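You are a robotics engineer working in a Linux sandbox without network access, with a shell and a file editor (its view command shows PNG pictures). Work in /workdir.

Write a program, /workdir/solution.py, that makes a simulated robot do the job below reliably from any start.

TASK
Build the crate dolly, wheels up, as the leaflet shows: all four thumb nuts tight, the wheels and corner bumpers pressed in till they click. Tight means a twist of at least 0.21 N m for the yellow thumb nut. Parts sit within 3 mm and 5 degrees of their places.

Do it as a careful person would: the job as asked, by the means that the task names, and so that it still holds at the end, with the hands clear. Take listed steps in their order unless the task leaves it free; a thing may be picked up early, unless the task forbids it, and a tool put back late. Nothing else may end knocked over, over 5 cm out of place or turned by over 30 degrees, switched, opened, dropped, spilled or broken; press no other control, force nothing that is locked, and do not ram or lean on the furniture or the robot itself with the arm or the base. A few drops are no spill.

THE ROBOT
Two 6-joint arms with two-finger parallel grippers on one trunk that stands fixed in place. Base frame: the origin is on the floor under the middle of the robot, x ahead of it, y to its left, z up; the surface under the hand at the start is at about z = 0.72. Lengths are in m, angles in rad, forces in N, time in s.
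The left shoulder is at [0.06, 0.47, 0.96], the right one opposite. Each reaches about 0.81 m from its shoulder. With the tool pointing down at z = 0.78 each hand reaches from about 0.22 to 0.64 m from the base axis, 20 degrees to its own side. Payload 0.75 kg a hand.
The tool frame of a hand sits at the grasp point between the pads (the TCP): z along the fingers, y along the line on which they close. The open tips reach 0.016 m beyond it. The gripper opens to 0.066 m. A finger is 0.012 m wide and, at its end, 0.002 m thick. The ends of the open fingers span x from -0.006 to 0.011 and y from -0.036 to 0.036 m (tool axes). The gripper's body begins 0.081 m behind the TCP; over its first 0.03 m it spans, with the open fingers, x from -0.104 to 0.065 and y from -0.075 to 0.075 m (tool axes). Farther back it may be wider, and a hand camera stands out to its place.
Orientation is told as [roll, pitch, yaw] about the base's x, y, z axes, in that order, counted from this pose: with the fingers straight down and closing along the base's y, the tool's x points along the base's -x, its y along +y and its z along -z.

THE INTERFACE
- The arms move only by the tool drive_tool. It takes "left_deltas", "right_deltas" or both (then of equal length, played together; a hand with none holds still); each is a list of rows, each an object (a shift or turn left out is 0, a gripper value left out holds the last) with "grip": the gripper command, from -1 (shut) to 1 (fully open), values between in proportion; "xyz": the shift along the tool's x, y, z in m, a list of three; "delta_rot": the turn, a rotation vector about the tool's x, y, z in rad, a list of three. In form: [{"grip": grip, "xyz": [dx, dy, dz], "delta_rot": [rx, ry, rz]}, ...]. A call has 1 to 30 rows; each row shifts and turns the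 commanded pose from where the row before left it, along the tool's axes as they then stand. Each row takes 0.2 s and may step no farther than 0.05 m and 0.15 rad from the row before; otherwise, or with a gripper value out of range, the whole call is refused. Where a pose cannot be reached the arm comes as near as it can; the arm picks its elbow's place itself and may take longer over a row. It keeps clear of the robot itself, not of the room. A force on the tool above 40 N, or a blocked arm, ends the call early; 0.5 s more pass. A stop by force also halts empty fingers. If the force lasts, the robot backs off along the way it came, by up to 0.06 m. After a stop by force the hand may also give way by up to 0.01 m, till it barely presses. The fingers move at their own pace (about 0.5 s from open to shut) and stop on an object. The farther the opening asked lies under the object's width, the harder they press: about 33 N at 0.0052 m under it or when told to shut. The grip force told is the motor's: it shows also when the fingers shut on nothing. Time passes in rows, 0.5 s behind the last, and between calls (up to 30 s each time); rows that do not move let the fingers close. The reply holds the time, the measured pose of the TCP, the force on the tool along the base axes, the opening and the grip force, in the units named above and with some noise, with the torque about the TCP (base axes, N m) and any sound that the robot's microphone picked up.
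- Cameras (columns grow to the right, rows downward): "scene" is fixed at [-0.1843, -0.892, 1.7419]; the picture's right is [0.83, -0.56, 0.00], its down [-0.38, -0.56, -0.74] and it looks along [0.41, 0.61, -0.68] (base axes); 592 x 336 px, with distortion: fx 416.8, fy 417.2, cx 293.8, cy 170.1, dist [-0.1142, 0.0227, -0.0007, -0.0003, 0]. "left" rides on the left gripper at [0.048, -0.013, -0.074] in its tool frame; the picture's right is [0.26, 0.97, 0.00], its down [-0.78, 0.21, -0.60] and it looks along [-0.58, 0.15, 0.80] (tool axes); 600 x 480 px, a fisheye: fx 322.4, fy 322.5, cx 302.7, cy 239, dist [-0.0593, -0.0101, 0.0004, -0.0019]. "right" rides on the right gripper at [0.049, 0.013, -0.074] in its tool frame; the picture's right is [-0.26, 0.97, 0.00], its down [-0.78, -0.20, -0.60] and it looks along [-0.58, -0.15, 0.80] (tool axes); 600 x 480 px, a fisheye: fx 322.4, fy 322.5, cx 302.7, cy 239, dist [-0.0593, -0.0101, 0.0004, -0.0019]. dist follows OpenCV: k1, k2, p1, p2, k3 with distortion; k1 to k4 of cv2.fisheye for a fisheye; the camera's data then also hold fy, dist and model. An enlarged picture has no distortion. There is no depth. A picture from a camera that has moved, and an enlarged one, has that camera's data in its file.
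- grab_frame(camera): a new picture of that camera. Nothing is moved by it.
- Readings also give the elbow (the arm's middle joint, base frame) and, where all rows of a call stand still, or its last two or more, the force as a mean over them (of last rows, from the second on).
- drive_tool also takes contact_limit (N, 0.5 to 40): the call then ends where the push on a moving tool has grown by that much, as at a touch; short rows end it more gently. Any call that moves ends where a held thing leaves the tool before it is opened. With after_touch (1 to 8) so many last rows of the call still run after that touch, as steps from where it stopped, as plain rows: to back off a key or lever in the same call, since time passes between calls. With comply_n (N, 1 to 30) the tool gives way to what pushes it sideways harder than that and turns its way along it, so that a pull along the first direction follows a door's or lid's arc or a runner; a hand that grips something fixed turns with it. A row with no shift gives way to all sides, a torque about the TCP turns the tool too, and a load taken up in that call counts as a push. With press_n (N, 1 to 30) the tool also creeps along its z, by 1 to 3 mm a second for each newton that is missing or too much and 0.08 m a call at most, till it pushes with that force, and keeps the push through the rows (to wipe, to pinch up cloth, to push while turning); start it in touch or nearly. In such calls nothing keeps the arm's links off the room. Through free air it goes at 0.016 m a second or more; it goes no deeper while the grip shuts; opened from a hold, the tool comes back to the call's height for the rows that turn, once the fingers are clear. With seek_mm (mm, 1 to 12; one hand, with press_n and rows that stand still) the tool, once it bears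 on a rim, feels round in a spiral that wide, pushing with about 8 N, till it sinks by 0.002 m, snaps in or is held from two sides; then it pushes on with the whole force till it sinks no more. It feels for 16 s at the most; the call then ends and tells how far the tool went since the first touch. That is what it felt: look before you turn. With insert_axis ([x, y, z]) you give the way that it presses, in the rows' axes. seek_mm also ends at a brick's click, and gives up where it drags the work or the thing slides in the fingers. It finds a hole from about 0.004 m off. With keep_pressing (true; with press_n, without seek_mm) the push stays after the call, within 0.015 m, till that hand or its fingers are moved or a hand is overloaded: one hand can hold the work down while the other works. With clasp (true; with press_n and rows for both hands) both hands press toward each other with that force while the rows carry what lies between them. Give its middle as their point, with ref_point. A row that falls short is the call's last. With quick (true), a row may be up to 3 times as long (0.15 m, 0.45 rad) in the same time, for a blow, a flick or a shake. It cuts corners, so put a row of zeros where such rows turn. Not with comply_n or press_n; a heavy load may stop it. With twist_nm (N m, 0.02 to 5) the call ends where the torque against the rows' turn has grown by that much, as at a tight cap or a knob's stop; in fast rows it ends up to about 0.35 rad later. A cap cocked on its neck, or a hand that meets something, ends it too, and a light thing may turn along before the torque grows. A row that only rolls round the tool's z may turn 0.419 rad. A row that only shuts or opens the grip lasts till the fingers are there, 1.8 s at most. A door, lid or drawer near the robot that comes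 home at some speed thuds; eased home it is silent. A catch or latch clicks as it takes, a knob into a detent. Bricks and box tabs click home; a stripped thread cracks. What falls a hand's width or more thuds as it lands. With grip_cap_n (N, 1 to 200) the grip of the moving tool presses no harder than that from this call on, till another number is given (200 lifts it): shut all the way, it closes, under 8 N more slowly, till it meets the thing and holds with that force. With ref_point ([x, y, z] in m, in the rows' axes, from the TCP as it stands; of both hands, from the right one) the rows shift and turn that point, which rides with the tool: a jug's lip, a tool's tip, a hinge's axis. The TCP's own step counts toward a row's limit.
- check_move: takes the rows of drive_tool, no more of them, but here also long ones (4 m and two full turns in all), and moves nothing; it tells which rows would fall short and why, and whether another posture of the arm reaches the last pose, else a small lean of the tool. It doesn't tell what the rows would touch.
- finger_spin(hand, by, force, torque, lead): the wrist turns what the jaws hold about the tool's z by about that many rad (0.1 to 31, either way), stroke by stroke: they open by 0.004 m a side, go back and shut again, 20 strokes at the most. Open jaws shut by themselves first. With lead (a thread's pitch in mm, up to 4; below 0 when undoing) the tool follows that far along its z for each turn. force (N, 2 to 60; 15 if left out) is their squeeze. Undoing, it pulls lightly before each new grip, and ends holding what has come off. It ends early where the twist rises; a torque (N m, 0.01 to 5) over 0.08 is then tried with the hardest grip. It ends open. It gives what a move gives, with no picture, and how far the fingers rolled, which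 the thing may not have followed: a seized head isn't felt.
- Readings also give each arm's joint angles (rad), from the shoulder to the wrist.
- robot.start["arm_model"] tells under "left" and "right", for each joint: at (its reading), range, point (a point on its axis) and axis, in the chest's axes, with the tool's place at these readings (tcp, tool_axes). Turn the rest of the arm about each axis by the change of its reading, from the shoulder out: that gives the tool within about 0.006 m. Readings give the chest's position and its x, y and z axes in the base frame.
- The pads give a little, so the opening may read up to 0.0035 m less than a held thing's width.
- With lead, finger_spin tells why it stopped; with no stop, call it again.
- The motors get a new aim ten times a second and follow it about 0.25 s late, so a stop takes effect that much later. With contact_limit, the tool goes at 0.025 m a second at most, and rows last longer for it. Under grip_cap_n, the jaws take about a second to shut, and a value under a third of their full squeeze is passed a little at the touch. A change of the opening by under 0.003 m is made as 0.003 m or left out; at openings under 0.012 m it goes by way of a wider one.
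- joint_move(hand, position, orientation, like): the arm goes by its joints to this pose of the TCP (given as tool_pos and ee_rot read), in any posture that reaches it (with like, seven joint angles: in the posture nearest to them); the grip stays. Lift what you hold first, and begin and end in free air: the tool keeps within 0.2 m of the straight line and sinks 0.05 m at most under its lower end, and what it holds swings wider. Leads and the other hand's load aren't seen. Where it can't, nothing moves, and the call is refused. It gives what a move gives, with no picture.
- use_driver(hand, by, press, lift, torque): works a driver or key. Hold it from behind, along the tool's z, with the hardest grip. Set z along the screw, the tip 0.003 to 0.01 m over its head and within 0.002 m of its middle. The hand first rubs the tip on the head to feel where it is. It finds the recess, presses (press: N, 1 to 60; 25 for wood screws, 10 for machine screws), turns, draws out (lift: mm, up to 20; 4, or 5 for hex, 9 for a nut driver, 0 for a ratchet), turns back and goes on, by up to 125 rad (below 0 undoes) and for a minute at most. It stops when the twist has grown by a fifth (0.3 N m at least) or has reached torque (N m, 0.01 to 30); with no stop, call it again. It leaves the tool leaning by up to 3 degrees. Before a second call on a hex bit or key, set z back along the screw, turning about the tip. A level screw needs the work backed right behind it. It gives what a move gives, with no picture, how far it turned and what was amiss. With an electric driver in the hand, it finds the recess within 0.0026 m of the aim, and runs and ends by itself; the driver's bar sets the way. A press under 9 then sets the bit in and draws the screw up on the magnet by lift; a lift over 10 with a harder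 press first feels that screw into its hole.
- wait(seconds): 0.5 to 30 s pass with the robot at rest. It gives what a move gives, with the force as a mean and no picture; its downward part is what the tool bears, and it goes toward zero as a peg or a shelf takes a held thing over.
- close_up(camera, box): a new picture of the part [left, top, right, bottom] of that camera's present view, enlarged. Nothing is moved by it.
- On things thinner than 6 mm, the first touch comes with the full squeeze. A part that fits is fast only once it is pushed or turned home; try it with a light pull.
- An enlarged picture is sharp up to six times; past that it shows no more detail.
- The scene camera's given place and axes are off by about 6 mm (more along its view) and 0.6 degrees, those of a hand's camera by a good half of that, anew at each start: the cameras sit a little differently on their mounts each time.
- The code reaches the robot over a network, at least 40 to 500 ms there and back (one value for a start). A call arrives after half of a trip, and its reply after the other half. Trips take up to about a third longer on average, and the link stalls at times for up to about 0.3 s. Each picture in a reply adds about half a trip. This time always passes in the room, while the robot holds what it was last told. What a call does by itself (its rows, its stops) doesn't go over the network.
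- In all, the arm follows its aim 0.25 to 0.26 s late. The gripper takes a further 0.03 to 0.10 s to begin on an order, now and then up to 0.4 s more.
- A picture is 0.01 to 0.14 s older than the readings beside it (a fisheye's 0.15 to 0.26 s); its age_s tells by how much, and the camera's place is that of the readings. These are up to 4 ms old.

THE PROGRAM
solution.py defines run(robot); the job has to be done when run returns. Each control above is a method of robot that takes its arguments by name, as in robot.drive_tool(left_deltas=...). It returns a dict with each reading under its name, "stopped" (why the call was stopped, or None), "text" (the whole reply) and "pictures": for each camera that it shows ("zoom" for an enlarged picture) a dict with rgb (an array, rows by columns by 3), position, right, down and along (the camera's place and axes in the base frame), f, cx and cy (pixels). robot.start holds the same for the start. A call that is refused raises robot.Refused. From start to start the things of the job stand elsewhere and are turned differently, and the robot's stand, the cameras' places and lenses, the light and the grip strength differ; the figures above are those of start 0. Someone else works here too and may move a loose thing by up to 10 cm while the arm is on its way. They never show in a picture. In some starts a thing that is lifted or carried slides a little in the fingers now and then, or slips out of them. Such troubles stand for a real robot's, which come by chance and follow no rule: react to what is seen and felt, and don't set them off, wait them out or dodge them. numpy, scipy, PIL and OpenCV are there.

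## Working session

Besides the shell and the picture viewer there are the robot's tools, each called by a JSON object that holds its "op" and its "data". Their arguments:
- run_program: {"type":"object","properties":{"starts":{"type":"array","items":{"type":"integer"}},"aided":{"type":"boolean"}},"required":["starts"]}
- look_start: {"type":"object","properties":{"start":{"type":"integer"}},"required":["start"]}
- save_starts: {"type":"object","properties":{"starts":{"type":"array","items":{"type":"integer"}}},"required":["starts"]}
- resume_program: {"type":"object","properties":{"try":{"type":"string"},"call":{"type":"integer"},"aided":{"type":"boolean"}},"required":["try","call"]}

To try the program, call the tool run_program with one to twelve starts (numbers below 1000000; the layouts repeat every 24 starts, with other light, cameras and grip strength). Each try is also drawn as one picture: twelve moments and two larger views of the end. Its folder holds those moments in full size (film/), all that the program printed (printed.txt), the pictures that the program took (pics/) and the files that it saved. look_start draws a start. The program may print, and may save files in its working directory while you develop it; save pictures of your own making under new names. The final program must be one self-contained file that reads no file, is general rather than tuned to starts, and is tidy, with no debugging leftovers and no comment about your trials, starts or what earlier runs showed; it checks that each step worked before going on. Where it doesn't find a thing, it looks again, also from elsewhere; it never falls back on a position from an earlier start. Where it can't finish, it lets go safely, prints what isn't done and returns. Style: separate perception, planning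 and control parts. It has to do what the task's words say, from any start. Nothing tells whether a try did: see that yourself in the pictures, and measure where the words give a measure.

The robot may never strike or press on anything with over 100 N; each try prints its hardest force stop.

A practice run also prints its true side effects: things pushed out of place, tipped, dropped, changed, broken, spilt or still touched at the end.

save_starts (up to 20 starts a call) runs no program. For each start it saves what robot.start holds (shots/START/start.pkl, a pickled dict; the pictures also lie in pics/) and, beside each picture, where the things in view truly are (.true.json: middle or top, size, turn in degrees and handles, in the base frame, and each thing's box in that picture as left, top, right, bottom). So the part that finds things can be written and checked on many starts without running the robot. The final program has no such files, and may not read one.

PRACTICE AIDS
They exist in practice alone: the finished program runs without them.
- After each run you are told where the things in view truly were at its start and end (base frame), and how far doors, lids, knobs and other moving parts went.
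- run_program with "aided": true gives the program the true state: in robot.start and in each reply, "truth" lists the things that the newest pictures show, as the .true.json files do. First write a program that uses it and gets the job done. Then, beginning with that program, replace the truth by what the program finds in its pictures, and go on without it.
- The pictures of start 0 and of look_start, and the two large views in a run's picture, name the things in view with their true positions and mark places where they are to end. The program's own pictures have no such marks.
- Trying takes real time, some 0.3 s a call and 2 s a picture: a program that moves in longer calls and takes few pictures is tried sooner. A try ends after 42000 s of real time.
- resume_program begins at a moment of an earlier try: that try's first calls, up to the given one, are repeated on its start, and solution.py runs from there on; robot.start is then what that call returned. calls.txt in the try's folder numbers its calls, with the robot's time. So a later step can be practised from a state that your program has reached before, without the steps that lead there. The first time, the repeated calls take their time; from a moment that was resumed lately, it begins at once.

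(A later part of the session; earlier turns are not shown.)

```bash
cd /workdir; cat src/p8_plan.py
```

```text
from p7_room import *
from p5_hand import *
from collections import Counter, namedtuple
# ======================================================================
# Planning: poses and ways for the hands
# ======================================================================

HOVER = 45 * MM
LONGEST = 0.597


def strain(chain, tools, slack=0.0):
    """How awkward each pose is for the arm; endless where the arm cannot take it."""
    q, stretch = chain.solve(tools), chain.stretch(tools)
    lean = np.arccos(np.clip(-tools[..., 2, 2], -1, 1))
    cost = ((lean / (30 * DEG)) ** 2 + 0.5 * q[..., 3] ** 2 + 1.5 * ramp(stretch, 0.575, LONGEST)
            + ramp(stretch, 0.26, 0.18) + ramp(np.abs(q[..., 5]), 2.2, 2.9)
            + ramp(q[..., 4], 0.6, 0.3) + ramp(q[..., 4], 1.9, 2.1))
    possible = (chain.allows(q, 0.06 - 12 * slack) & (np.abs(q[..., 3]) < 1.7 + 25 * slack) & (lean < 66 * DEG + 25 * slack)
                & (np.maximum(stretch, np.linalg.norm(chain.wrist(tools) + HOVER * EZ, axis=-1) - 3 * MM) < LONGEST + slack))
    return np.where(possible, cost, np.inf)


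def pose_costs(hand, tools, fingers, relief, slack=0.0):
    """The cost of coming straight down to each of these poses; the slack eases the limits once the hand is on its way."""
    costs = np.where(np.abs(tools[..., 2, 1]) < 0.25 + 20 * slack, strain(hand.chain, tools, slack), np.inf)
    left = np.isfinite(costs)
    gaps = relief.gaps(tools[left], BODY_POINTS[hand.side], Relief.WIDE)
    costs[left] += np.where(gaps < 9 * MM - 1.5 * slack, np.inf, 2 * ramp(gaps, 22 * MM, 9 * MM))
    left = np.isfinite(costs)
    costs[left] += relief.crowding(tools[left], fingers, 0.5 * MM - slack)
    return costs


def grip_costs(hand, kind, frame, relief, grips=None, slack=0.0, turns=SYMMETRIES):
    """For a part at this pose: the cost of each grip (rows) in each turn about the part (columns)."""
    grips = grips or GRIPS[kind]
    tools = frame @ turns[kind] @ np.array([grip.tool for grip in grips])[:, None]
    costs = np.empty(tools.shape[:2])
    for width in {grip.width for grip in grips}:
        rows = [k for k, grip in enumerate(grips) if grip.width == width]
        costs[rows] = pose_costs(hand, tools[rows], grips[rows[0]].fingers, relief, slack)
    return costs + [[grip.cost] for grip in grips]


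def within_reach(chain, tool):
    """The pose, drawn towards the shoulder if it is too far out."""
    return shifted(tool, -unit(chain.wrist(tool)) * max(0, chain.stretch(tool) - LONGEST - 3 * MM))


def route(hand, start, goal, relief, margin=14 * MM):
    """Poses that take the hand and its load from start to goal, no higher than they must be; or None."""
    chain = hand.chain
    first, last = chain.solve(start), chain.solve(goal)
    count = math.ceil(max(np.abs(last - first).max() / 0.11, np.linalg.norm(goal[:3, 3] - start[:3, 3]) / 0.03, 1))
    shares = np.linspace(0, 1, count + 1)
    points = [finger_points(hand.width), BODY_POINTS[hand.side]]
    if hand.load:
        points.append(carry(hand.load.local, PART_POINTS[hand.load.kind]))
    points = np.vstack(points)
    for bow in (0, 0.06, 0.12, -0.06):
        tools = np.array([chain.forward(first + share * (last - first)) for share in shares])
        tools[:, :3, 3] = np.linspace(start[:3, 3], goal[:3, 3], count + 1)
        tools[:, 0, 3] -= bow * np.sin(math.pi * shares)
        lacks = np.maximum(margin - relief.gaps(tools, points, Relief.WIDE), 0)
        rises = [lacks[max(0, k - 2):k + 3].max() for k in range(count + 1)]
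        tools = [within_reach(chain, shifted(tool, rise * EZ)) for tool, rise in zip(tools, rises)]
        tools = [*line(start, tools[0], 0.02)[:-1], *tools, *line(tools[-1], goal, 0.015)]
        q = chain.solve(np.array(tools))
        if max(rises) < 0.16 and chain.allows(q, -0.05).all() and np.abs(np.diff(q, axis=0)).max() < 0.5:
            return tools


def viewpoint(hand, point, distance=0.24, swing=0.0):
    """A pose from which the hand's camera has the point in plain view; or None."""
    away = point - hand.chain.shoulder
    for pitch in range(0, 41, 10):
        tool = tool_pose((0.5 * math.atan2(away[1], away[0]) + swing) / DEG, pitch)
        tool[:3, 3] = point - tool[:3, :3] @ (distance * about_y(-20 * DEG)[:, 2] + hand.mount[:3, 3])
        if hand.chain.stretch(tool) < 0.59 and hand.chain.allows(hand.chain.solve(tool), 0.1):
            return tool


# ======================================================================
# Planning: where the deck stands while the hands work on it
# ======================================================================

BLOCK_EDGE = BLOCK_X + BLOCK_HALF[0]
HOME = tuple(DECK_HOME[:2, 3])
NEAR_STATION = 12 * MM
STATIONS = [(x * MM, y * MM) for x in (40, 18, -50, -72, -94, -135) for y in range(-55, 56, 11)]


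def lifted_deck(station, tilt):
    """On the mat: the deck's pose with its near edge raised."""
    return pose((station[0] + DECK_HALF[0], station[1], 0), about_y(tilt)) @ pose((-DECK_HALF[0], 0, DECK_THICKNESS))


def resting_deck(station):
    """On the mat: the deck lies flat, or with its near part on the braces' blocks, or wholly on them."""
    if station[0] < BLOCK_EDGE:
        return pose((*station, BLOCK_HEIGHT + SLAB))
    rise = (BLOCK_HEIGHT + SLAB - DECK_THICKNESS) * (station[0] - DECK_HALF[0] < BLOCK_EDGE)
    return lifted_deck(station, rise / (station[0] + DECK_HALF[0] - BLOCK_EDGE))


def clearances(points, start, end, extent):
    """How far the deck stays from these points of the mat, at each moment of its way between two stations."""
    offsets = points[:, None, :2] - np.linspace(start, end, 12)
    return np.maximum(extent[0] - offsets, offsets - extent[1]).max(-1).min(0)


def peg_hold(hand, pitch):
    """On the deck: the tool round the near peg on its side."""
    return tool_pose(0, pitch, (-PEG_X, math.copysign(PEG_Y, hand.chain.shoulder[1]), 2 * MM))


def clear_of_trunk(hand, tool):
    x, _, z = carry(tool, BODY_POINTS[hand.side]).T
    return np.maximum(x - TRUNK_FRONT, z - TRUNK_TOP).min() > 6 * MM


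def unease(hands, seat, mat, station):
    """How hard the work on a seat is with the deck at this station."""
    if seat.is_handle:
        return 0.0 if distance(station, HOME) < NEAR_STATION else np.inf
    deck = mat @ resting_deck(station)
    tools = deck @ seat.local @ PLAIN_GRIPS[seat.kind]
    cost = min(strain(hand.chain, tools).min() + 1.5 * (seat.local[1, 3] * hand.chain.shoulder[1] < 0)
               for hand in hands.values())
    if seat.kind == "nut":
        tools = deck @ seat.local @ SPINNING_POSES
        cost = 0.5 * min(cost, 1.5) + min(strain(hand.chain, tools).min() for hand in hands.values())
    overhang = BLOCK_EDGE - station[0] - seat.local[0, 3]
    if seat.kind == "wheel":
        return 0.7 * cost + 0.3 * (overhang > 0.01) if overhang < 0.055 else np.inf
    return cost + 0.4 * (overhang > 0.055)


# ======================================================================
# Planning: the next step of the job
# ======================================================================

Carry = namedtuple("Carry", "cost hand part grip turn seat spot")
Fasten = namedtuple("Fasten", "cost hand seat tool")
Shift = namedtuple("Shift", "station pitch")
Spot = namedtuple("Spot", "carrier local plain", defaults=[False])

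PRESS_OPENINGS = {"wheel": 22 * MM, "bumper": 0.0}


def spinning_pose(yaw):
    """From the nut's underside: the pads round the nut, and the middle of the wrist on its axis."""
    return tool_pose(yaw, math.asin(TIP_MIDDLE / (Chain.HAND + TIP)) / DEG, (0, 0, 5.5 * MM))


def pressing_poses(kind):
    """From the part's origin, in the deck's axes: the fingertips' lowest corners on its top."""
    top = BUMPER_HEIGHT if kind == "bumper" else math.sqrt(WHEEL_RADIUS ** 2 - (PRESS_OPENINGS[kind] / 2) ** 2)
    yaws = range(0, 360, 10) if kind == "bumper" else [base + yaw for base in (0, 180) for yaw in range(-30, 31, 10)]
    tools = [(tool_pose(yaw, pitch, (0, 0, top)), pitch) for yaw in yaws for pitch in range(-24, 49, 6)]
    return np.array([shifted(tool, -4.9 * MM * np.sign(pitch) * tool[:3, 0]) for tool, pitch in tools])


def make_spots(kind):
    """Places where a part may be put down for a while; the plain ones lie in a grid on the mat."""
    if kind == "brace":
        return ([Spot("deck", pose(millimetres((-12, y, 4)))) for y in (-90, -65, -40, 0, 40, 65, 90)]
                + [Spot("deck", pose(millimetres((-116, 0, 0))))]
                + [Spot("mat", pose(millimetres((0, y, 0)), about_z(math.pi / 2))) for y in (-385, -245, 245, 385)])
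    spots = [Spot("mat", pose((x * MM, y * MM, AXLE_REACH * (kind == "wheel")), about_z(yaw * DEG)), True)
             for x in range(-140, 141, 40) for y in range(-385, 386, 55)
             for yaw in range(0, 360, 45 if kind == "fork" else 360)]
    if kind == "wheel":
        spots += [Spot("mat", pose((*middle, WHEEL_RADIUS), about_z(math.pi / 2) @ Z_TO_X)) for middle in CHOCKS]
        return spots + [Spot("deck", pose((-14 * MM, y * MM, WHEEL_RADIUS), Z_TO_X)) for y in (-60, -20, 20, 60)]
    if kind == "fork":
        return spots + [Spot("deck", pose(millimetres((-14, y, 4)), about_z(yaw)))
                        for y in (-100, -50, 0, 50, 100) for yaw in (0, math.pi)]
    return spots + [Spot("deck", pose(millimetres((-109, y, 0)))) for y in (-75, -25, 25, 75)]


SPOTS = {kind: make_spots(kind) for kind in KINDS}
SPINNING_POSES = np.array([spinning_pose(yaw) for yaw in range(0, 360, 30)])
PRESSING_POSES = {kind: pressing_poses(kind) for kind in PRESS_OPENINGS}


def cheapest(steps):
    return min((step for step in steps if step and step.cost < np.inf), key=lambda step: step.cost, default=None)


class Planner:
    """Chooses each step anew from the state of the world; what has failed before costs more."""

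    EXTRA_CARRY, SKEWED, EASY, HOPELESS = 3.5, 5.0, 1.8, 16.0
    MOST_REGRIPS = 4

    def __init__(self, hands, world):
        self.hands, self.world = hands, world
        self.failures = Counter()
        self.target, self.slack = None, 0.0

    def blame(self, step):
        if isinstance(step, Carry):
            row = GRIPS[step.part.kind].index(step.grip)
            self.failures.update([(step.part, row), (step.part, row, step.turn), (step.seat, row)])
        elif isinstance(step, Fasten):
            self.failures[step.seat, step.hand] += 1
        else:
            self.failures[step.station,] += 1
            self.target = None

    @property
    def station(self):
        return tuple((inverse(self.world.mat) @ self.world.deck)[:2, 3])

    def pick_costs(self, hand, part, relief):
        costs = grip_costs(hand, part.kind, self.world.frame(part), relief, slack=self.slack, turns=PICK_TURNS)
        costs[:, len(SYMMETRIES[part.kind]):] += self.SKEWED
        for key, count in self.failures.items():
            if key[0] is part:
                costs[key[1:]] += count
        return costs

    def seat_costs(self, hand, seat, relief):
        costs = grip_costs(hand, seat.kind, self.world.deck @ seat.local, relief, slack=self.slack).min(1)
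        return costs + [self.failures[seat, row] for row in range(len(costs))] + (seat.local[0, 3] < 0) * (3 if seat.kind == "wheel" else 1)

    def carry(self, hand, part, picks, puts, seat=None, spot=None):
        totals = picks.min(1) + puts
        best = totals.argmin()
        return Carry(totals[best] + 2 * ramp(part.score, 0.7, 0.4), hand, part, GRIPS[part.kind][best],
                     picks[best].argmin(), seat, spot)

    def free_spots(self, kind, relief, way):
        """The spots with room for such a part, off this way of the deck."""
        def cost(spot):
            points = carry(spot.local, PART_POINTS[kind])[:, :2]
            if spot.carrier == "deck":
                return max(0, (np.abs(points) - DECK_HALF).max()) / (30 * MM)
            fits = (np.abs(points) < MAT_HALF - 4 * MM).all() and clearances(points, *way, extent).min() > 25 * MM
            return 1.0 * (spot.plain and kind == "wheel") if fits else np.inf

        extent, points = self.extent(), PART_POINTS[kind]
        spots = [spot for spot in SPOTS[kind] if cost(spot) < np.inf]
        frames = np.array([self.world.carrier_frame(spot.carrier) @ spot.local for spot in spots]).reshape(-1, 4, 4)
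        costs = relief.crowding(frames, points, (-3 if kind == "wheel" else -0.7) * MM) + [*map(cost, spots)]
        costs += 4 * (relief.gaps(frames, points, Relief.WIDE) < -5 * MM) * [spot.carrier == "mat" for spot in spots]
        return [(spot, frame, cost) for spot, frame, cost in zip(spots, frames, costs) if cost < np.inf]

    def put_down(self, part, relief, onward, way):
        """The best carry to a free spot, counting what comes after."""
        spots, steps, known = self.free_spots(part.kind, relief, way), [], {}
        for hand in self.hands.values():
            picks = self.pick_costs(hand, part, relief)
            if picks.min() == np.inf:
                continue
            for k in self.promising(hand, spots, 48 if part.kind == "fork" else 12):
                spot, frame, crowding = spots[k]
                if k not in known:
                    known[k] = {h: grip_costs(h, part.kind, frame, relief).min(1) for h in self.hands.values()}
                steps.append(self.carry(hand, part, picks, known[k][hand] + crowding + onward(known[k]), spot=spot))
        return cheapest(steps)

    def promising(self, hand, spots, count):
        """The special spots, and of the plain ones some in easy reach of this hand and some between the hands."""
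        places = np.array([frame[:2, 3] for _, frame, _ in spots]).reshape(-1, 2)
        crowding = 0.1 * np.array([cost for _, _, cost in spots])
        reaches = {h: np.linalg.norm(places - h.chain.shoulder[:2], axis=1) for h in self.hands.values()}
        return {*(k for k, (spot, _, _) in enumerate(spots) if not spot.plain),
                *np.argsort(np.abs(reaches[hand] - 0.42) + crowding)[:count],
                *np.argsort(np.max(list(reaches.values()), axis=0) + crowding)[:count // 2]}

    def spot_for_load(self, hand):
        """The nearest spot at which the hand can put down what it holds, as it holds it; or None."""
        relief, part = Relief(self.world), hand.load
        grips = [Grip(inverse(part.local), hand.width)]
        steps = [Carry(grip_costs(hand, part.kind, frame, relief, grips).min() + crowding
                       + 5 * distance(frame[:3, 3], hand.tool[:3, 3]), hand, part, grips[0], 0, None, spot)
                 for spot, frame, crowding in self.free_spots(part.kind, relief, (self.station,) * 2)]
        return cheapest(steps)

    def put_away(self, part, way):
        def onward(costs):
            return 0.5 * min(cost.min() for cost in costs.values()) if part.kind != "brace" else 0

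        return self.put_down(part, Relief(self.world, [part]), onward, way)

    def robbery(self, part, seat):
        """The cost of taking a part across the deck from a side that needs it."""
        side = np.sign(part.local[1, 3])
        needed = sum(other.kind == part.kind and not other.part and other.local[1, 3] * side > 0
                     for other in self.world.seats)
        spare = sum(other.local[1, 3] * side > 0 for other in self.world.loose(part.kind)) - needed
        return 1.5 * self.EXTRA_CARRY * (part.carrier == "mat" and seat.local[1, 3] * side < 0 and spare < 1)

    def bring(self, parts, seats):
        """The best carry of one of these parts towards one of these seats: straight there, or by way of a new grip."""
        options = []
        for part in parts:
            relief = Relief(self.world, [part])
            puts = {hand: {seat: self.seat_costs(hand, seat, relief) for seat in seats} for hand in self.hands.values()}
            steps = []
            for hand in self.hands.values():
                picks = self.pick_costs(hand, part, relief)
                steps += [self.carry(hand, part, picks, costs + self.robbery(part, seat), seat)
                          for seat, costs in puts[hand].items()]
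            onward = {hand: np.min([costs + self.robbery(part, seat) for seat, costs in puts[hand].items()], axis=0)
                      for hand in puts}
            options.append((part, relief, onward, cheapest(steps)))
        direct = cheapest(option[3] for option in options)
        if direct and direct.cost < 2 * self.EXTRA_CARRY:
            return direct
        return cheapest([direct] + [self.put_down(
            part, relief, lambda costs: self.EXTRA_CARRY + min((costs[h] + puts[h]).min() for h in puts),
            (self.station,) * 2) for part, relief, puts, _ in options if part.regrips < self.MOST_REGRIPS])

    def fasten(self, seat):
        relief, steps = Relief(self.world, [seat.part]), []
        frame = self.world.deck @ pose(seat.local[:3, 3])
        for hand in self.hands.values():
            if seat.kind == "nut":
                tools = SPINNING_POSES
                costs = strain(hand.chain, frame @ tools)
            else:
                tools = PRESSING_POSES[seat.kind]
                costs = pose_costs(hand, frame @ tools, finger_points(PRESS_OPENINGS[seat.kind]), relief)
                for k in np.flatnonzero(np.isfinite(costs)):
                    costs[k] += (hand.chain.jacobian(hand.chain.solve(frame @ tools[k]))[2, 3] / 0.015) ** 2
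            steps.append(Fasten(costs.min() + self.failures[seat, hand], hand, seat, tools[costs.argmin()]))
        return cheapest(steps)

    def blocks(self, part, seat):
        """Whether a loose part lies on a seat or close to it."""
        points = carry(self.world.deck @ seat.local, PART_POINTS[seat.kind])
        return part.carrier == "deck" and self.world.body(part).distance(points).min() < 4 * MM

    def work(self, seats):
        """The best step on these seats with the deck where it is; what lies in their way goes first."""
        empty = [seat for seat in seats if not seat.part]
        for part in self.world.loose():
            if any(self.blocks(part, seat) for seat in seats) and part.regrips < self.MOST_REGRIPS:
                step = empty and part.kind == empty[0].kind and self.bring([part], empty)
                step = step or self.put_away(part, (self.station,) * 2)
                if step and step.cost < self.HOPELESS:
                    return step
        step = cheapest(self.fasten(seat) for seat in seats if seat.part)
        return step or (self.bring(self.world.loose(empty[0].kind), empty) if empty else None)

    def extent(self):
        """The corners of the deck with the loose parts that ride on it."""
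        points = np.vstack([-DECK_HALF, DECK_HALF, *(carry(part.local, PART_POINTS[part.kind])[:, :2]
                                                     for part in self.world.loose() if part.carrier == "deck")])
        return points.min(0), points.max(0)

    def in_the_way(self, station):
        """The parts on the mat that the deck would come close to, and closer than it is."""
        extent = self.extent()
        gaps = {part: clearances(carry(part.local, PART_POINTS[part.kind]), self.station, station, extent)
                for part in self.world.loose() if part.carrier == "mat"}
        return [part for part, gap in gaps.items() if gap.min() < min(14 * MM, gap[0] - 1 * MM)]

    def peg_pitch(self, station):
        """A pitch with which the hands can hold the near pegs here and at the station; or None."""
        decks = self.world.deck, self.world.mat @ resting_deck(station)
        for pitch in (8, 0, -8, -15, -22):
            tools = [(hand, deck @ peg_hold(hand, pitch)) for hand in self.hands.values() for deck in decks]
            if all(clear_of_trunk(hand, tool) and strain(hand.chain, tool, 2 * MM) < np.inf for hand, tool in tools):
                return pitch

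    def worth(self, station, stages):
        """How much of the job can be done in its order at this station, less what it takes to get there."""
        worth = -2.0 * len(self.in_the_way(station)) - 6 * np.abs(np.subtract(station, HOME)).sum()
        for seats in stages:
            costs = np.array([unease(self.hands, seat, self.world.mat, station) for seat in seats])
            worth += np.maximum(3 - costs, 0).sum()
            if costs.max() > self.EASY:
                break
        return worth

    def shift(self, station):
        """The next step that takes the deck to this station."""
        self.target = station
        parts = self.in_the_way(station)
        if not parts:
            return Shift(station, self.peg_pitch(station))
        if all(part.regrips < self.MOST_REGRIPS for part in parts):
            return cheapest(self.put_away(part, (self.station, station)) for part in parts)

    def next_step(self, stages):
        """The next step towards the open seats, given stage by stage; or None if there is none."""
        if self.target and distance(self.target, self.station) > NEAR_STATION and self.peg_pitch(self.target) is not None:
            step = self.shift(self.target)
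            if step:
                return step
        self.target = None
        costs = {seat: unease(self.hands, seat, self.world.mat, self.station) for seat in stages[0]}
        step = self.work([seat for seat in stages[0] if costs[seat] < self.EASY])
        if step:
            return step
        stations = [station for station in STATIONS if self.failures[station,] < 2
                    and distance(station, self.station) > NEAR_STATION and self.peg_pitch(station) is not None
                    and any(unease(self.hands, seat, self.world.mat, station) < min(self.EASY - 0.2, cost - 0.4)
                            for seat, cost in costs.items())]
        for station in sorted(stations, key=lambda station: -self.worth(station, stages))[:4]:
            step = self.shift(station)
            if step:
                return step
        self.target = None
        return self.work([seat for seat in stages[0] if costs[seat] < np.inf])
```

```bash
cd /workdir; cat src/p10_job.py src/p7_room.py
```

```text
from p9_work import *
from devlog import checkpoint  #D
from contextlib import suppress
# ======================================================================
# The job
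# ======================================================================

class Scout(Skill):
    """Looks over the table from above."""

    PLACES = [(0.02, 0.12), (None, 0.10), (None, 0.30), (None, 0.50), (0.04, 0.50), (0.02, 0.30), (0.17, 0.30), (0.18, 0.50)]

    def points(self, side):
        """Points to look at on one side: over the mat, beside it, and along the table's front."""
        x, y = self.world.mat[:2, 3]
        sign = 1 if side == "left" else -1
        return [np.array([TABLE_LOW[0] + 0.1 if ahead is None else x + ahead, y + sign * aside, MAT_TOP])
                for ahead, aside in self.PLACES]

    def view(self, point, kinds=KINDS[1:], thorough=False, away=0.24, swing=0.0):
        for hand in sorted(self.rig.hands.values(), key=lambda hand: -hand.chain.shoulder[1] * (point[1] - self.world.mat[1, 3])):
            tool = viewpoint(hand, point, away, swing)
            if tool is not None:
                hand.grip(FULL_WIDTH)
                self.mover.travel(hand, tool)
                view = self.sight.look(hand)
                self.sight.scan(view, kinds, thorough)
                return view

    def survey(self):
        for side in ("right", "left"):
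            for point in self.points(side):
                with suppress(Trouble):
                    self.view(point)

    def search(self, kind, attempt):
        """Look for missing parts, first where one was seen last, and each time from another side."""
        points = self.points("left") + self.points("right") + [self.world.deck[:3, 3] + (x, y, 0) for x in (-0.06, 0.06) for y in (-0.1, 0.1)]
        last = self.world.last_seen.get(kind)
        if last is not None:
            last = np.r_[last[:2], MAT_TOP]
            points = [last] + sorted(points, key=lambda point: distance(point, last))
        missing = self.world.missing(kind)
        for point in points:
            self.view(point, [kind], True, (0.22, 0.19, 0.26)[attempt % 3], (0.0, 0.9, -0.9)[attempt % 3])
            if self.world.missing(kind) < missing:
                return True
        return False

    def find_deck(self):
        views = [View(self.rig.robot.grab_frame(camera="scene")["pictures"]["scene"])]
        for side, hand in self.rig.hands.items():
            self.mover.travel(hand, viewpoint(hand, self.points(side)[0], 0.32))
            views.append(self.sight.take(hand))
        deck = find_deck(views)
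        station = (inverse(self.world.mat) @ deck)[:2, 3]
        resting = self.world.mat @ resting_deck(station)
        yaw = turn_vector(deck @ inverse(resting))[2]
        self.rig.belief.place("deck", twisted(resting, np.r_[0, 0, 0, 0, 0, yaw]), spreads(12, 1.5, 0.015, 0.04))
        self.world.deck_found = True
        self.sight.look_at_deck(hand)


class Job:
    MOST_STEPS, MOST_TROUBLES = 130, 40

    def __init__(self, robot):
        self.rig = Rig(robot)
        self.world = World(self.rig.belief)
        self.sight = Sight(self.rig, self.world)
        self.mover = Mover(self.rig, self.world)
        self.planner = Planner(self.rig.hands, self.world)
        self.scout, self.carrying, self.screwing, self.pressing, self.shifting = (
            skill(self.rig, self.world, self.sight, self.mover) for skill in (Scout, Carrying, Screwing, Pressing, Shifting))
        self.searches = Counter()
        self.troubles = self.unloadings = 0

    def begin(self):
        self.sight.place_deck_and_mat(self.rig.robot.start["pictures"])
        for hand in self.rig.hands.values():
            hand.restart()
        self.scout.survey()

    def build(self):
        for _ in range(self.MOST_STEPS):
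            if not self.world.stages() or self.troubles >= self.MOST_TROUBLES:
                return
            checkpoint(self)  #D
            step = None
            try:
                if self.tidy_up() or self.find_missing():
                    continue
                step, self.unloadings = self.planner.next_step(self.world.stages()), 0
                note("STEP", describe(step))  #D
                if step:
                    self.skill_for(step).run(step)
                    self.planner.slack *= not getattr(step, "seat", None)
                elif not self.reconsider():
                    return
            except (Trouble, np.linalg.LinAlgError) as trouble:
                note("TROUBLE", trouble)  #D
                self.troubles += 1
                if step:
                    self.planner.blame(step)

    def skill_for(self, step):
        if isinstance(step, Fasten):
            return self.screwing if step.seat.kind == "nut" else self.pressing
        return self.carrying if isinstance(step, Carry) else self.shifting

    def reconsider(self):
        """With no step in sight: look anew at the parts that are needed, and allow grips with less room."""
        self.planner.slack += 1 * MM
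        self.planner.failures.clear()
        for part in self.world.loose():
            part.regrips, part.score = 0, 0.8 * part.score
        for part in self.world.loose(self.world.stages()[0][0].kind):
            self.scout.view(np.r_[self.world.frame(part)[:2, 3], MAT_TOP], [part.kind], True, 0.2)
        return self.planner.slack < 3.5 * MM

    def tidy_up(self):
        """Deal with what a failed step has left: a lost load, a lost deck, a load that is still held."""
        for hand in self.rig.hands.values():
            if hand.load and not hand.holds_load():
                self.world.forget(hand.load)
                hand.load = None
                return True
        if not self.world.deck_found:
            self.scout.find_deck()
            return True
        for hand in self.rig.hands.values():
            if hand.load:
                self.unload(hand)
                return True
        return False

    def unload(self, hand):
        """Put the load down at a free spot; failing that twice, just where it is."""
        self.unloadings += 1
        step = self.planner.spot_for_load(hand) if self.unloadings < 3 else None
        if step:
            self.carrying.put_down(hand, step.spot)
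        else:
            self.carrying.abandon(hand)

    def find_missing(self):
        """Look for parts that are not accounted for; for those of later steps only once."""
        needed = self.world.stages()[0][0].kind
        for kind in KINDS:
            if self.world.missing(kind) > 0 and self.searches[kind] < (4 if kind == needed else 1):
                note("SEARCH", kind, self.searches[kind])  #D
                self.searches[kind] += 1
                if self.scout.search(kind, self.searches[kind] - 1):
                    self.searches[kind] = 0
                return True
        return False

    def finish(self):
        """Let go of what is still held, take the hands clear, and tell what is left to do."""
        for hand in self.rig.hands.values():
            with suppress(Trouble):
                if hand.load:
                    self.carrying.abandon(hand)
                self.mover.park(hand)
        undone = [f"{seat.name} {seat.kind}" for seat in self.world.seats if not seat.done]
        print("Not done: " + ", ".join(undone) if undone else "The dolly is built.")


def describe(step):  #D
    if isinstance(step, Carry):  #D
        return "carry %s %s %s grip %d cost %.1f to %s" % (step.hand.side, step.part.kind, step.part.local[:3, 3] * 1000, GRIPS[step.part.kind].index(step.grip), step.cost, step.seat.name if step.seat else (step.spot.carrier, step.spot.local[:3, 3] * 1000))  #D
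    return "fasten %s %s %s cost %.1f" % (step.hand.side, step.seat.kind, step.seat.name, step.cost) if isinstance(step, Fasten) else str(step)  #D


def run(robot):
    cv2.setNumThreads(1)
    job = Job(robot)
    try:
        job.begin()
        job.build()
    finally:
        job.finish()
from p0_base import *
from p1b_kit import *
from p2_kin import *
from p4b_world import *
# ======================================================================
# Planning: the room that the hand needs, and ways to hold the parts
# ======================================================================


def outline_points(corners, spacing):
    """Points along a closed outline."""
    corners = np.asarray(corners, float)
    return np.vstack([np.linspace(a, b, math.ceil(np.linalg.norm(b - a) / spacing), endpoint=False)
                      for a, b in zip(corners, np.roll(corners, -1, axis=0))])


def frame_points(x, y, z, spacing):
    return outline_points([(x[0], y[0], z), (x[1], y[0], z), (x[1], y[1], z), (x[0], y[1], z)], spacing)


def finger_points(width, levels=(15.7, 11, 6, 0, -7, -15, -25, -35, -48, -64)):
    sections = np.array([(-64, -29, 29, 7, 34), (-48, -23, 29, 6, 28), (-35, -18, 21, 4.8, 23.3),
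                         (15.7, 0.2, 10, 0, 1.8)])
    rings = []
    for z in levels:
        back, front, inner, outer = (np.interp(z, sections[:, 0], column) for column in sections[:, 1:].T)
        rings.append(frame_points((back, front), (inner, outer), z, 6 + (16 - z) / 12))
    one = millimetres(np.vstack(rings)) + (0, width / 2, 0)
    return np.vstack([one, one * (1, -1, 1)])


def body_points(side):
    """The hand behind the fingers: rail, camera, motor, the block at its back, and the wrist."""
    camera = (0, 26) if side == "right" else (-26, 0)
    boxes = [((-20, 16), (-75, 75), (-70, -96)), ((46, 65), camera, (-72, -92)),
             ((-35, 30), (-20, 20), (-110, -150)), ((-104, -66), (-22, 22), (-92, -135))]
    rings = [frame_points(x, y, z, 19) for x, y, levels in boxes for z in levels]
    return millimetres(np.vstack(rings + [circle(38, z, 10) for z in (-170, -200, -225)]))


def part_points(kind):
    points = SHAPES[kind].edges[:, :3]
    return points[np.unique(np.round(points / (5 * MM)), axis=0, return_index=True)[1]]


BODY_POINTS = {side: body_points(side) for side in ("left", "right")}
PART_POINTS = {kind: part_points(kind) for kind in KINDS}


class Relief:
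    """The height of all that is on the table, grown sideways a little, some more, and widely."""

    CELL = 2 * MM
    LOW, HIGH = np.array([-0.1, -0.9]), np.array([1.0, 0.9])
    TIGHT, ROOMY, WIDE = range(3)

    def __init__(self, world, without=()):
        self.axes = [np.arange(low, high, self.CELL, dtype=np.float32) for low, high in zip(self.LOW, self.HIGH)]
        heights = self.surroundings(world.mat)
        heights[self.axes[0] < TRUNK_FRONT] = TRUNK_TOP
        for body in (world.body("mat"), *world.bodies(without=(*without, *world.held()))):
            for solid in body.shape.solids:
                self.draw(heights, solid, body.frame)
        self.maps = [cv2.dilate(heights, cv2.getStructuringElement(cv2.MORPH_ELLIPSE, (size, size)))
                     for size in (3, 7, 11)]
        x, y = self.grid(inverse(world.mat))
        self.maps[self.WIDE] = np.maximum(self.maps[self.WIDE], np.float32(TABLE_TOP + CLUTTER * (np.abs(y) > 0.48)))
        x, y = self.grid(np.eye(4))
        for chain in world.belief.chains.values():
            self.maps[self.WIDE][np.hypot(x - chain.shoulder[0], y - chain.shoulder[1]) < 0.09] = chain.shoulder[2]

    def grid(self, frame):
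        x, y = self.axes[0][:, None], self.axes[1][None, :]
        return [a * x + b * y + (c * MAT_TOP + d) for a, b, c, d in frame[:2].astype(np.float32)]

    def surroundings(self, mat):
        """The table, with the leaflet and the crates that stand behind the mat."""
        x, y = self.grid(inverse(mat))
        behind = x - np.where((y > 0.03) & (y < 0.46), 0.208, 0.27)
        return (TABLE_TOP + np.clip(5 * behind, 0, 0.4)).astype(np.float32)

    def draw(self, heights, solid, frame):
        corners = carry(frame, solid.corners)[:, :2]
        low = np.maximum(np.floor((corners.min(0) - self.LOW) / self.CELL).astype(int), 0)
        high = np.maximum(np.ceil((corners.max(0) - self.LOW) / self.CELL).astype(int) + 1, 0)
        window = tuple(slice(a, b) for a, b in zip(low, high))
        x, y = self.axes[0][window[0], None], self.axes[1][None, window[1]]
        top, bottom = np.full(heights[window].shape, np.inf), np.full(heights[window].shape, -np.inf)
        for a, b, c, d in solid.planes @ inverse(frame):
            level = (0.5 * self.CELL * math.hypot(a, b) - d - a * x - b * y) / (c if abs(c) > 1e-6 else 1e-6)
            if c > -1e-6:
                top = np.minimum(top, level)
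            else:
                bottom = np.maximum(bottom, level)
        heights[window] = np.where(top >= bottom, np.maximum(top, heights[window]), heights[window])

    def gaps(self, frames, points, grown):
        """For each frame, the least height of the points that ride on it over what is below them."""
        placed = frames[..., :3, :3] @ points.T + frames[..., :3, 3:]
        rows, columns = (np.clip((placed[..., k, :] - self.LOW[k]) / self.CELL + 0.5, 0, len(self.axes[k]) - 1)
                         .astype(np.int32) for k in (0, 1))
        return (placed[..., 2, :] - self.maps[grown][rows, columns]).min(-1)

    def crowding(self, frames, points, least):
        """A cost for small things that come near others; endless where they would touch."""
        tight, roomy = (self.gaps(frames, points, grown) for grown in (self.TIGHT, self.ROOMY))
        return np.where(tight < least, np.inf, 1.5 * ramp(roomy, least, least - 5 * MM))


def tool_pose(yaw, pitch, tips=(0, 0, 0), depth=0.0):
    """The fingertips pass this point by the depth; a pitch leans the hand to the side of its camera."""
    axes = about_z(yaw * DEG) @ about_y(-pitch * DEG) @ DOWN
    return pose(tips - axes @ (TIP_MIDDLE, 0, TIP - depth), axes)


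class Grip:
    """A way to hold a part: the tool's pose in the part's frame, and the width between the pads."""

    def __init__(self, tool, width, cost=0.0):
        self.tool, self.width, self.cost = tool, width, cost
        self.opening = min(width + 15 * MM, FULL_WIDTH)
        self.fingers = np.vstack([finger_points(self.opening), finger_points(width, (15.7, 11))])


def grip_from_above(yaw, pitch, middle, lowest, width, cost=0.0):
    """The pads lie round this middle, and no corner of a fingertip is lower than told."""
    depth = (middle[2] - lowest - 4.9 * abs(math.sin(pitch * DEG))) / math.cos(pitch * DEG)
    return Grip(tool_pose(yaw, pitch, millimetres(middle), depth * MM), width * MM, cost)


def make_grips():
    pitches = (0, 8, 16, 24, 31, 38, 45, -12, -24)
    upright = pose(axes=Z_TO_X.T)
    return {
        "brace": [grip_from_above(-90, pitch, (0, y, 4), 1.5, 39.8, y / 40)
                  for y in (0, 25) for pitch in pitches[:5]],
        "fork": [grip_from_above(yaw, pitch, (0, -3, 27), 20, 32.6, cost)
                 for yaw, cost in ((-90, 0), (90, 1)) for pitch in pitches],
        "nut": [grip_from_above(0, pitch, (0, 0, 11), lowest, 29.4, cost)
                for lowest, cost in ((3, 0), (7, 1.5)) for pitch in pitches],
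        "bumper": [grip_from_above(0, pitch, (0, 0, 12), lowest, 36, cost)
                   for lowest, cost in ((5, 0), (9, 1.5)) for pitch in pitches],
        "wheel": [Grip(upright @ tool_pose(90, 0, (0, 0, reach * MM)), 20.2 * MM, cost)
                  for reach, cost in ((11, 0), (15, 1))]
                 + [Grip(tool_pose(0, pitch, depth=6 * MM), 2 * WHEEL_RADIUS, 0.5) for pitch in range(-85, 91, 5)],
    }


def spins(count):
    return np.array([pose(axes=about_z(2 * math.pi * k / count)) for k in range(count)])


def skews(middle):
    """Small turns of the hand about this point of a part, which the closing jaws then force on the part."""
    return [twisted(np.eye(4), np.array([0, 0, 0, 0, roll, yaw]) * DEG, middle)
            for roll in (-13, 0, 13) for yaw in (-18, 0, 18) if roll or yaw]


CLUTTER = 45 * MM
TRUNK_FRONT, TRUNK_TOP = 0.177, 0.842
GRIPS = make_grips()
SYMMETRIES = {"brace": spins(2), "fork": spins(1), "nut": spins(24), "bumper": spins(24),
              "wheel": np.concatenate([spins(24), spins(24) @ pose(axes=DOWN)])}
PICK_TURNS = dict(SYMMETRIES, fork=np.array([np.eye(4), *skews(millimetres((0, -3, 27)))]))
PLAIN_GRIPS = {kind: (SYMMETRIES[kind][::2 if len(SYMMETRIES[kind]) > 2 else 1, None]
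                      @ np.array([grip.tool for grip in GRIPS[kind] if grip.cost < 1])).reshape(-1, 4, 4) for kind in KINDS}
```

```bash
cd /workdir; cat src/p5_hand.py src/p2_kin.py src/devlog.py src/xlog.py; cat tmp/off.py tmp/ed.py
```

```text
from p0_base import *
from p2_kin import *
from p1b_kit import *
from p4_belief import *
# ======================================================================
# Control: the arms
# ======================================================================

SIDES = ("left", "right")


class Trouble(Exception):
    """A step did not go as it should."""


class Stopped(Trouble):
    """The robot ended a move by itself."""


def read_pose(reply, side):
    axes = Rotation.from_euler("xyz", reply[side + "_ee_rot"]).as_matrix() @ DOWN
    return pose(reply[side + "_tool_pos"], axes)


def blend(start, end, share):
    return twisted(start, share * twist_between(start, end))


def line(start, end, step, turn_step=0.1):
    """Poses from behind the start up to the end."""
    twist = twist_between(start, end)
    count = math.ceil(max(np.linalg.norm(twist[:3]) / step, np.linalg.norm(twist[3:]) / turn_step, 1e-6))
    return [twisted(start, twist * (k + 1) / count) for k in range(count)]


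class Hand:
    """One arm. Poses are true ones; the commands lead them by the joints' sag and friction."""

    SAG = np.array([[0, -2.5, 0, 0, 1.5, 0], [0, -28, -9, 0, 0, 0]]) * 1e-3
    BAND = np.array([[2, 1.5, 5.5, 2, 2, 1.5], [0, 16.5, 0, 0, 0, 0]]) * 1e-3
    REVERSAL = 1.2e-3
    STIFFNESS = np.array([43, 265, 227, 10.4, 37, 10.4]) * 1.5

    def __init__(self, rig, side):
        self.rig, self.side = rig, side
        self.chain = rig.belief.chains[side]
        self.command = read_pose(rig.robot.start, side)
        self.way = np.zeros(6)
        self.trim = np.zeros((2, 6))
        self.mount = self.given_mount = None
        self.load, self.held_width, self.parked = None, 0.0, False
        self.read(rig.robot.start)
        self.goal = self.q

    def read(self, reply):
        self.note(read_pose(reply, self.side))
        self.joints = reply[self.side + "_joint angles"]
        self.width = reply[self.side + "_width"]
        self.squeeze = reply[self.side + "_finger_force"]
        self.force = np.array(reply[self.side + "_contact_force"])
        self.torque = np.array(reply[self.side + "_torque"])

    def note(self, reading):
        self.q = self.chain.solve(reading)
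        self.rig.belief.follow(self.side, self.q)

    @property
    def tool(self):
        return self.rig.belief.true_tool(self.side, self.q)

    def reading_for(self, tool):
        return self.rig.belief.reading_for(self.side, tool)

    def lead(self, q):
        loads = self.chain.loads(q)
        sag, band = self.SAG[0] + self.SAG[1] * loads, self.BAND[0] + self.BAND[1] * np.abs(loads)
        share = (self.way + 1) / 2
        return sag + band * self.way + (1 - share) * self.trim[0] + share * self.trim[1]

    def aim(self, q):
        """The command that brings the joints from their last goal to these readings."""
        self.way = np.clip(self.way + (q - self.goal) / self.REVERSAL, -1, 1)
        self.goal = q
        return self.chain.forward(q + self.lead(q))

    def aims(self, tools, force=(0, 0, 0), point=(0, 0, 0)):
        """The commands for these poses, with the joints wound up to press with this force at a point of the tool."""
        commands = []
        for tool in tools:
            q = self.reading_for(tool)
            torques = self.chain.jacobian(q).T @ np.r_[force, np.cross(tool[:3, :3] @ point, force)]
            commands.append(self.aim(q + torques / self.STIFFNESS))
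        return commands

    def relaxed(self):
        """The command under which the joints rest where they are, in the middle of their friction."""
        self.goal, self.way = self.q, np.zeros(6)
        return self.aim(self.q)

    def learn_lag(self):
        """After a move through free air: lead further where a joint fell short, and start from here."""
        short = np.clip(self.goal - self.q, -0.02, 0.02)
        share = (self.way + 1) / 2
        self.trim += short * (0.15 + 0.35 * np.array([1 - share, share]))
        self.trim = np.clip(self.trim, -0.035, 0.035)
        self.goal = self.q

    def restart(self):
        """Tell the robot to stay as it is: after a stop or a shortfall it has changed its command."""
        command = self.relaxed()
        angles = Rotation.from_matrix(command[:3, :3] @ DOWN).as_euler("xyz")
        try:
            self.rig.read(self.rig.robot.joint_move(hand=self.side, position=command[:3, 3].tolist(),
                                                    orientation=angles.tolist(), like=list(self.joints)))
        except self.rig.robot.Refused:
            note("RESTART REFUSED")  #D
            command = self.chain.forward(self.q)
        self.command, self.goal = command, self.q

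    def follow(self, tools, still=1, free=True, force=(0, 0, 0), point=(0, 0, 0), quick=False):
        self.rig.drive({self: self.aims(tools, force, point)}, still, quick=quick)
        if free:
            self.learn_lag()

    def seek(self, way):
        """Let the robot feel for the hole that the load has missed."""
        try:
            self.rig.send({self: [{}] * 3}, press_n=8, seek_mm=3, insert_axis=(way @ self.tool[:3, :3]).tolist())
        except Stopped:
            self.check_load()
        else:
            self.restart()

    def holds_load(self):
        return self.squeeze > 8 and self.width > self.held_width - 4 * MM

    def check_load(self):
        if not self.holds_load():
            raise Trouble(f"the {self.load.kind} has left the hand")

    def move(self, tool, step=0.02, turn_step=0.1, **options):
        start = self.rig.belief.true_tool(self.side, self.goal)
        self.follow(line(start, tool, step, turn_step), **options)

    def miss(self, tool, point=(0, 0, 0)):
        """The twist from where the tool is to this pose, taken at a point that rides with the tool."""
        return twist_between(self.tool @ pose(point), tool @ pose(point))

    def settle(self, tool, within=0.7 * MM, turn_within=0.012, tries=5, point=(0, 0, 0), weights=(1, 1, 1)):
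        """Correct the pose in free air till it is near enough."""
        far_off = 0
        for attempt in range(tries + 1):
            miss = self.miss(tool, point)
            if np.linalg.norm(miss[:3] * weights) < within and np.linalg.norm(miss[3:]) < turn_within:
                return
            far_off = (far_off + 1) * (np.linalg.norm(miss[:3]) > 5 * MM + within)
            if far_off == 3:
                self.trim *= 0
                raise Trouble("something is in the way of the hand")
            if attempt < tries:
                self.follow([tool])

    def grip(self, width):
        if width == 0 or abs(width - self.width) > 2 * MM:
            self.rig.drive({self: []}, 0, width)

    def release(self, width):
        """Stop pushing and twisting, then open the jaws."""
        self.rig.drive({self: [self.relaxed()]}, 1, width)


class Rig:
    """The robot with both arms."""

    ROWS = 30

    def __init__(self, robot):
        self.robot = robot
        chest = np.array(robot.start["chest position"])
        self.belief = Belief({side: Chain(chest + robot.start["arm_model"][side]["point"][1]) for side in SIDES})
        self.hands = {side: Hand(self, side) for side in SIDES}
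        self.clicks = 0

    def read(self, reply):
        for hand in self.hands.values():
            hand.read(reply)
        self.clicks += any(sound in str(reply.get("heard")) for sound in ("snap", "click"))

    def send(self, rows, **options):
        try:
            reply = self.robot.drive_tool(**{hand.side + "_deltas": steps for hand, steps in rows.items()}, **options)
        except self.robot.Refused as refusal:
            for hand in rows:
                hand.restart()
            raise Trouble(f"the move was refused: {refusal}")
        self.read(reply)
        if reply["stopped"] or "out of reach" in reply["text"]:
            note("STOP", [line for line in reply["text"].split("\n") if "out of reach" in line or line.startswith("stopped")])  #D
            fell_short = max(np.abs(hand.goal - hand.q).max() for hand in rows) > 0.08
            for hand in rows:
                hand.restart()
            if reply["stopped"] or fell_short:
                raise Stopped(reply["stopped"] or "the arm cannot go there")

    def drive(self, commands, still=1, width=None, quick=False):
        """Take the hands through lists of commanded poses of equal length, rest, and then set the jaws."""
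        rows = {hand: [] for hand in commands}
        for targets in zip(*commands.values()):
            count = max(len(line(hand.command, target, 0.045, 0.44 if quick else 0.14))
                        for hand, target in zip(commands, targets))
            for hand, target in zip(commands, targets):
                start = hand.command
                for k in range(count):
                    after = blend(start, target, (k + 1) / count)
                    step = inverse(hand.command) @ after
                    rows[hand].append({"xyz": step[:3, 3].tolist(), "delta_rot": turn_vector(step).tolist()})
                    hand.command = after
        last = [{}] * still + ([] if width is None else [{"grip": float(min(2 * width / FULL_WIDTH - 1, 1))}])
        rows = {hand: steps + last for hand, steps in rows.items()}
        for first in range(0, len(next(iter(rows.values()))), self.ROWS):
            self.send({hand: steps[first:first + self.ROWS] for hand, steps in rows.items()}, quick=quick)
from p0_base import *
# ======================================================================
# Kinematics of one arm
# ======================================================================

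DOWN = np.diag([-1.0, 1.0, -1.0])


def about_y(angle):
    c, s = math.cos(angle), math.sin(angle)
    return np.array([[c, 0, s], [0, 1, 0], [-s, 0, c]])


def about_z(angle):
    c, s = math.cos(angle), math.sin(angle)
    return np.array([[c, -s, 0], [s, c, 0], [0, 0, 1]])


class Chain:
    """Waist, shoulder, elbow and a three-joint wrist."""

    UPPER, FORE, HAND, CRANK = 0.3059, 0.3000, 0.1997, 0.1974
    LOW = np.array([-3.0, -1.75, 0.25, -3.0, 0.2, -3.0])
    HIGH = np.array([3.0, 1.22, 3.0, 3.0, 2.17, 3.0])

    def __init__(self, shoulder):
        self.shoulder = np.array(shoulder, float)

    def links(self, q):
        """The tool's pose, and a point on each joint's axis with that axis."""
        waist = about_z(q[0])
        fore = waist @ about_y(q[1] + q[2])
        rolled = fore @ about_z(q[3])
        tool = rolled @ about_y(q[4]) @ about_z(q[5])
        elbow = self.shoulder + self.UPPER * (waist @ about_y(q[1] + self.CRANK))[:, 2]
        wrist = elbow + self.FORE * fore[:, 2]
        points = np.array([self.shoulder, self.shoulder, elbow, wrist, wrist, wrist])
        axes = np.array([EZ, waist[:, 1], waist[:, 1], fore[:, 2], rolled[:, 1], tool[:, 2]])
        return pose(wrist + self.HAND * tool[:, 2], tool), points, axes

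    def forward(self, q):
        return self.links(q)[0]

    def jacobian(self, q):
        tool, points, axes = self.links(q)
        return np.vstack([np.cross(axes, tool[:3, 3] - points).T, axes.T])

    def loads(self, q):
        """Each joint's load from the weight of the arm, as a share of what it bears held out level."""
        tool, points, axes = self.links(q)
        hand = points[3] + 0.1 * tool[:3, 2]
        moments = np.zeros((6, 3))
        moments[1:5] = hand - points[1:5]
        moments[1:3] += 0.8 * ((points[2] + points[3]) / 2 - points[1:3])
        moments[1] += 0.8 * 0.7 * (points[2] - points[1])
        return (np.cross(moments, -EZ) * axes).sum(1) / (1, 1.24, 0.52, 0.1, 0.1, 1)

    def wrist(self, tools):
        return tools[..., :3, 3] - self.HAND * tools[..., :3, 2] - self.shoulder

    def stretch(self, tools):
        """How far the wrist is from the shoulder."""
        return np.linalg.norm(self.wrist(tools), axis=-1)

    def solve(self, tools):
        """The joint angles for a pose or an array of poses, elbow up; out of reach, those of the straight arm."""
        x, y, z = np.moveaxis(self.wrist(tools), -1, 0)
        bend = (x * x + y * y + z * z - self.UPPER ** 2 - self.FORE ** 2) / (2 * self.UPPER * self.FORE)
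        bend = np.arccos(np.clip(bend, -1, 1))
        lift = np.arctan2(np.hypot(x, y), z) - np.arctan2(
            self.FORE * np.sin(bend), self.UPPER + self.FORE * np.cos(bend))
        waist = np.arctan2(y, x)
        c, s, cw, sw = np.cos(lift + bend), np.sin(lift + bend), np.cos(waist), np.sin(waist)
        fore = np.stack([cw * c, sw * c, -s, -sw, cw, 0 * c, cw * s, sw * s, c], -1)
        rest = fore.reshape(*np.shape(x), 3, 3) @ tools[..., :3, :3]
        return np.stack([waist, lift - self.CRANK, bend + self.CRANK,
                         np.arctan2(rest[..., 1, 2], rest[..., 0, 2]),
                         np.arccos(np.clip(rest[..., 2, 2], -1, 1)),
                         np.arctan2(rest[..., 2, 1], -rest[..., 2, 0])], -1)

    def allows(self, q, margin=0.0):
        return np.all((q > self.LOW + margin) & (q < self.HIGH - margin), axis=-1)
"""development logging"""
import numpy as np, time
np.set_printoptions(precision=1,suppress=True,linewidth=220)
class S: f=None; robot=None; n=0; pictures=False; last=None
def note(*a):
    if S.f is None: return
    a=['%.2f'%x if isinstance(x,(float,np.floating)) else x for x in a]
    print(getattr(S.robot,'_n',''),*a,file=S.f,flush=True)
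def show(view,tag,bodies,others=()):
    if not S.pictures: return
    import cv2
    from dev import overlay
    S.n+=1; cv2.imwrite('o%04d_%s%d.jpg'%(getattr(S.robot,'_n',0),tag,S.n%10),overlay(view,bodies,others),[cv2.IMWRITE_JPEG_QUALITY,80])
def checkpoint(job):
    import pickle
    if S.f is None: return
    r=job.rig.robot; job.rig.robot=None
    pickle.dump(job,open('s%04d.pkl'%r._n,'wb')); job.rig.robot=r
    note('CHECKPOINT t=%.0f cpu=%.0f'%(r._time,time.process_time()))
    if S.last and S.last(job): raise SystemExit
def start(robot,pictures=False,state=None,last=None):
    import pickle
    from xlog import Logged
    S.f=open('x.txt','w'); S.robot=Logged(robot); S.pictures=pictures; S.last=last
    if state:
        job=pickle.load(open(state,'rb')); job.rig.robot=S.robot; S.robot._n=int(state[-8:-4]); return job
    return S.robot
"""development logger: wraps the robot, keeps every call and reply in log.pkl"""
import pickle, time
class Logged:
    def __init__(s, robot):
        s._r=robot; s.start=robot.start; s.Refused=robot.Refused; s._f=open('log.pkl','wb'); s._n=0; s._time=0; s._t=time.time(); s._limit=9000; s._dump('start',{},robot.start)
    def _dump(s,name,kw,r):
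        r={k:v for k,v in r.items()}
        r['pictures']={c:{a:b for a,b in p.items() if a!='rgb'} for c,p in r.get('pictures',{}).items()}
        pickle.dump((s._n,name,kw,r,time.time()-s._t),s._f); s._f.flush()
    def __getattr__(s,name):
        f=getattr(s._r,name)
        def call(**kw):
            if time.time()-s._t>s._limit: raise SystemExit('wall time')
            r=f(**kw); s._n+=1; s._time=r.get('time',s._time); s._dump(name,kw,r); return r
        return call
def load(run):
    out=[]
    with open(run+'/log.pkl','rb') as f:
        while True:
            try: out.append(pickle.load(f))
            except EOFError: return out
import sys,glob,pickle,json,time
sys.path.insert(0,'/workdir/src'); sys.path.insert(0,'/workdir/tmp')
from p10_job import *
import devlog
from xlog import load
from dev import overlay
from mont import montage
from t_zoom import pics
cv2.setNumThreads(1)
class Fake:
    def grab_frame(s,camera): return {'pictures':{camera:s.pic}}
def pic(f):
    p=json.load(open(f[:-4]+'.json')); p['rgb']=cv2.imread(f)[:,:,::-1].copy(); return p
def talk(on=True): devlog.S.f=sys.stdout if on else None
def views(run,first,last,look=True):
    d='/workdir/runs/'+run; P=pics(run)
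    cks=[int(f[-8:-4]) for f in glob.glob(d+'/s[0-9]*.pkl')]
    k=max(c for c in cks if c<first); job=pickle.load(open(d+'/s%04d.pkl'%k,'rb')); job.rig.robot=r=Fake()
    for n,name,kw,rep,t in load(d):
        if k<n<=last:
            if name=='grab_frame':
                if kw['camera']=='scene': continue
                r.pic=pic(P[n]); v=job.sight.look(job.rig.hands[kw['camera']])
                if n>=first: yield n,job,v
            elif 'left_width' in rep: job.rig.read(rep)
def at(run,call):
    return list(views(run,call,call))[-1][1:]
def over(view,kind,frame): return overlay(view,[Body(SHAPES[kind],frame)],())
def tilt(f): return angle_between(f[:3,2],EZ)/DEG
def sub(path, old, new):
    path='/workdir/src/'+path
    s=open(path).read()
    assert s.count(old)==1, (path, old, s.count(old))
    open(path,'w').write(s.replace(old,new))
def between(path, a, b, new):
    path='/workdir/src/'+path
    s=open(path).read()
    assert s.count(a)==1, (path, a, s.count(a))
    i=s.index(a); j=s.index(b,i+1) if b else len(s)
    open(path,'w').write(s[:i]+new+s[j:])
```

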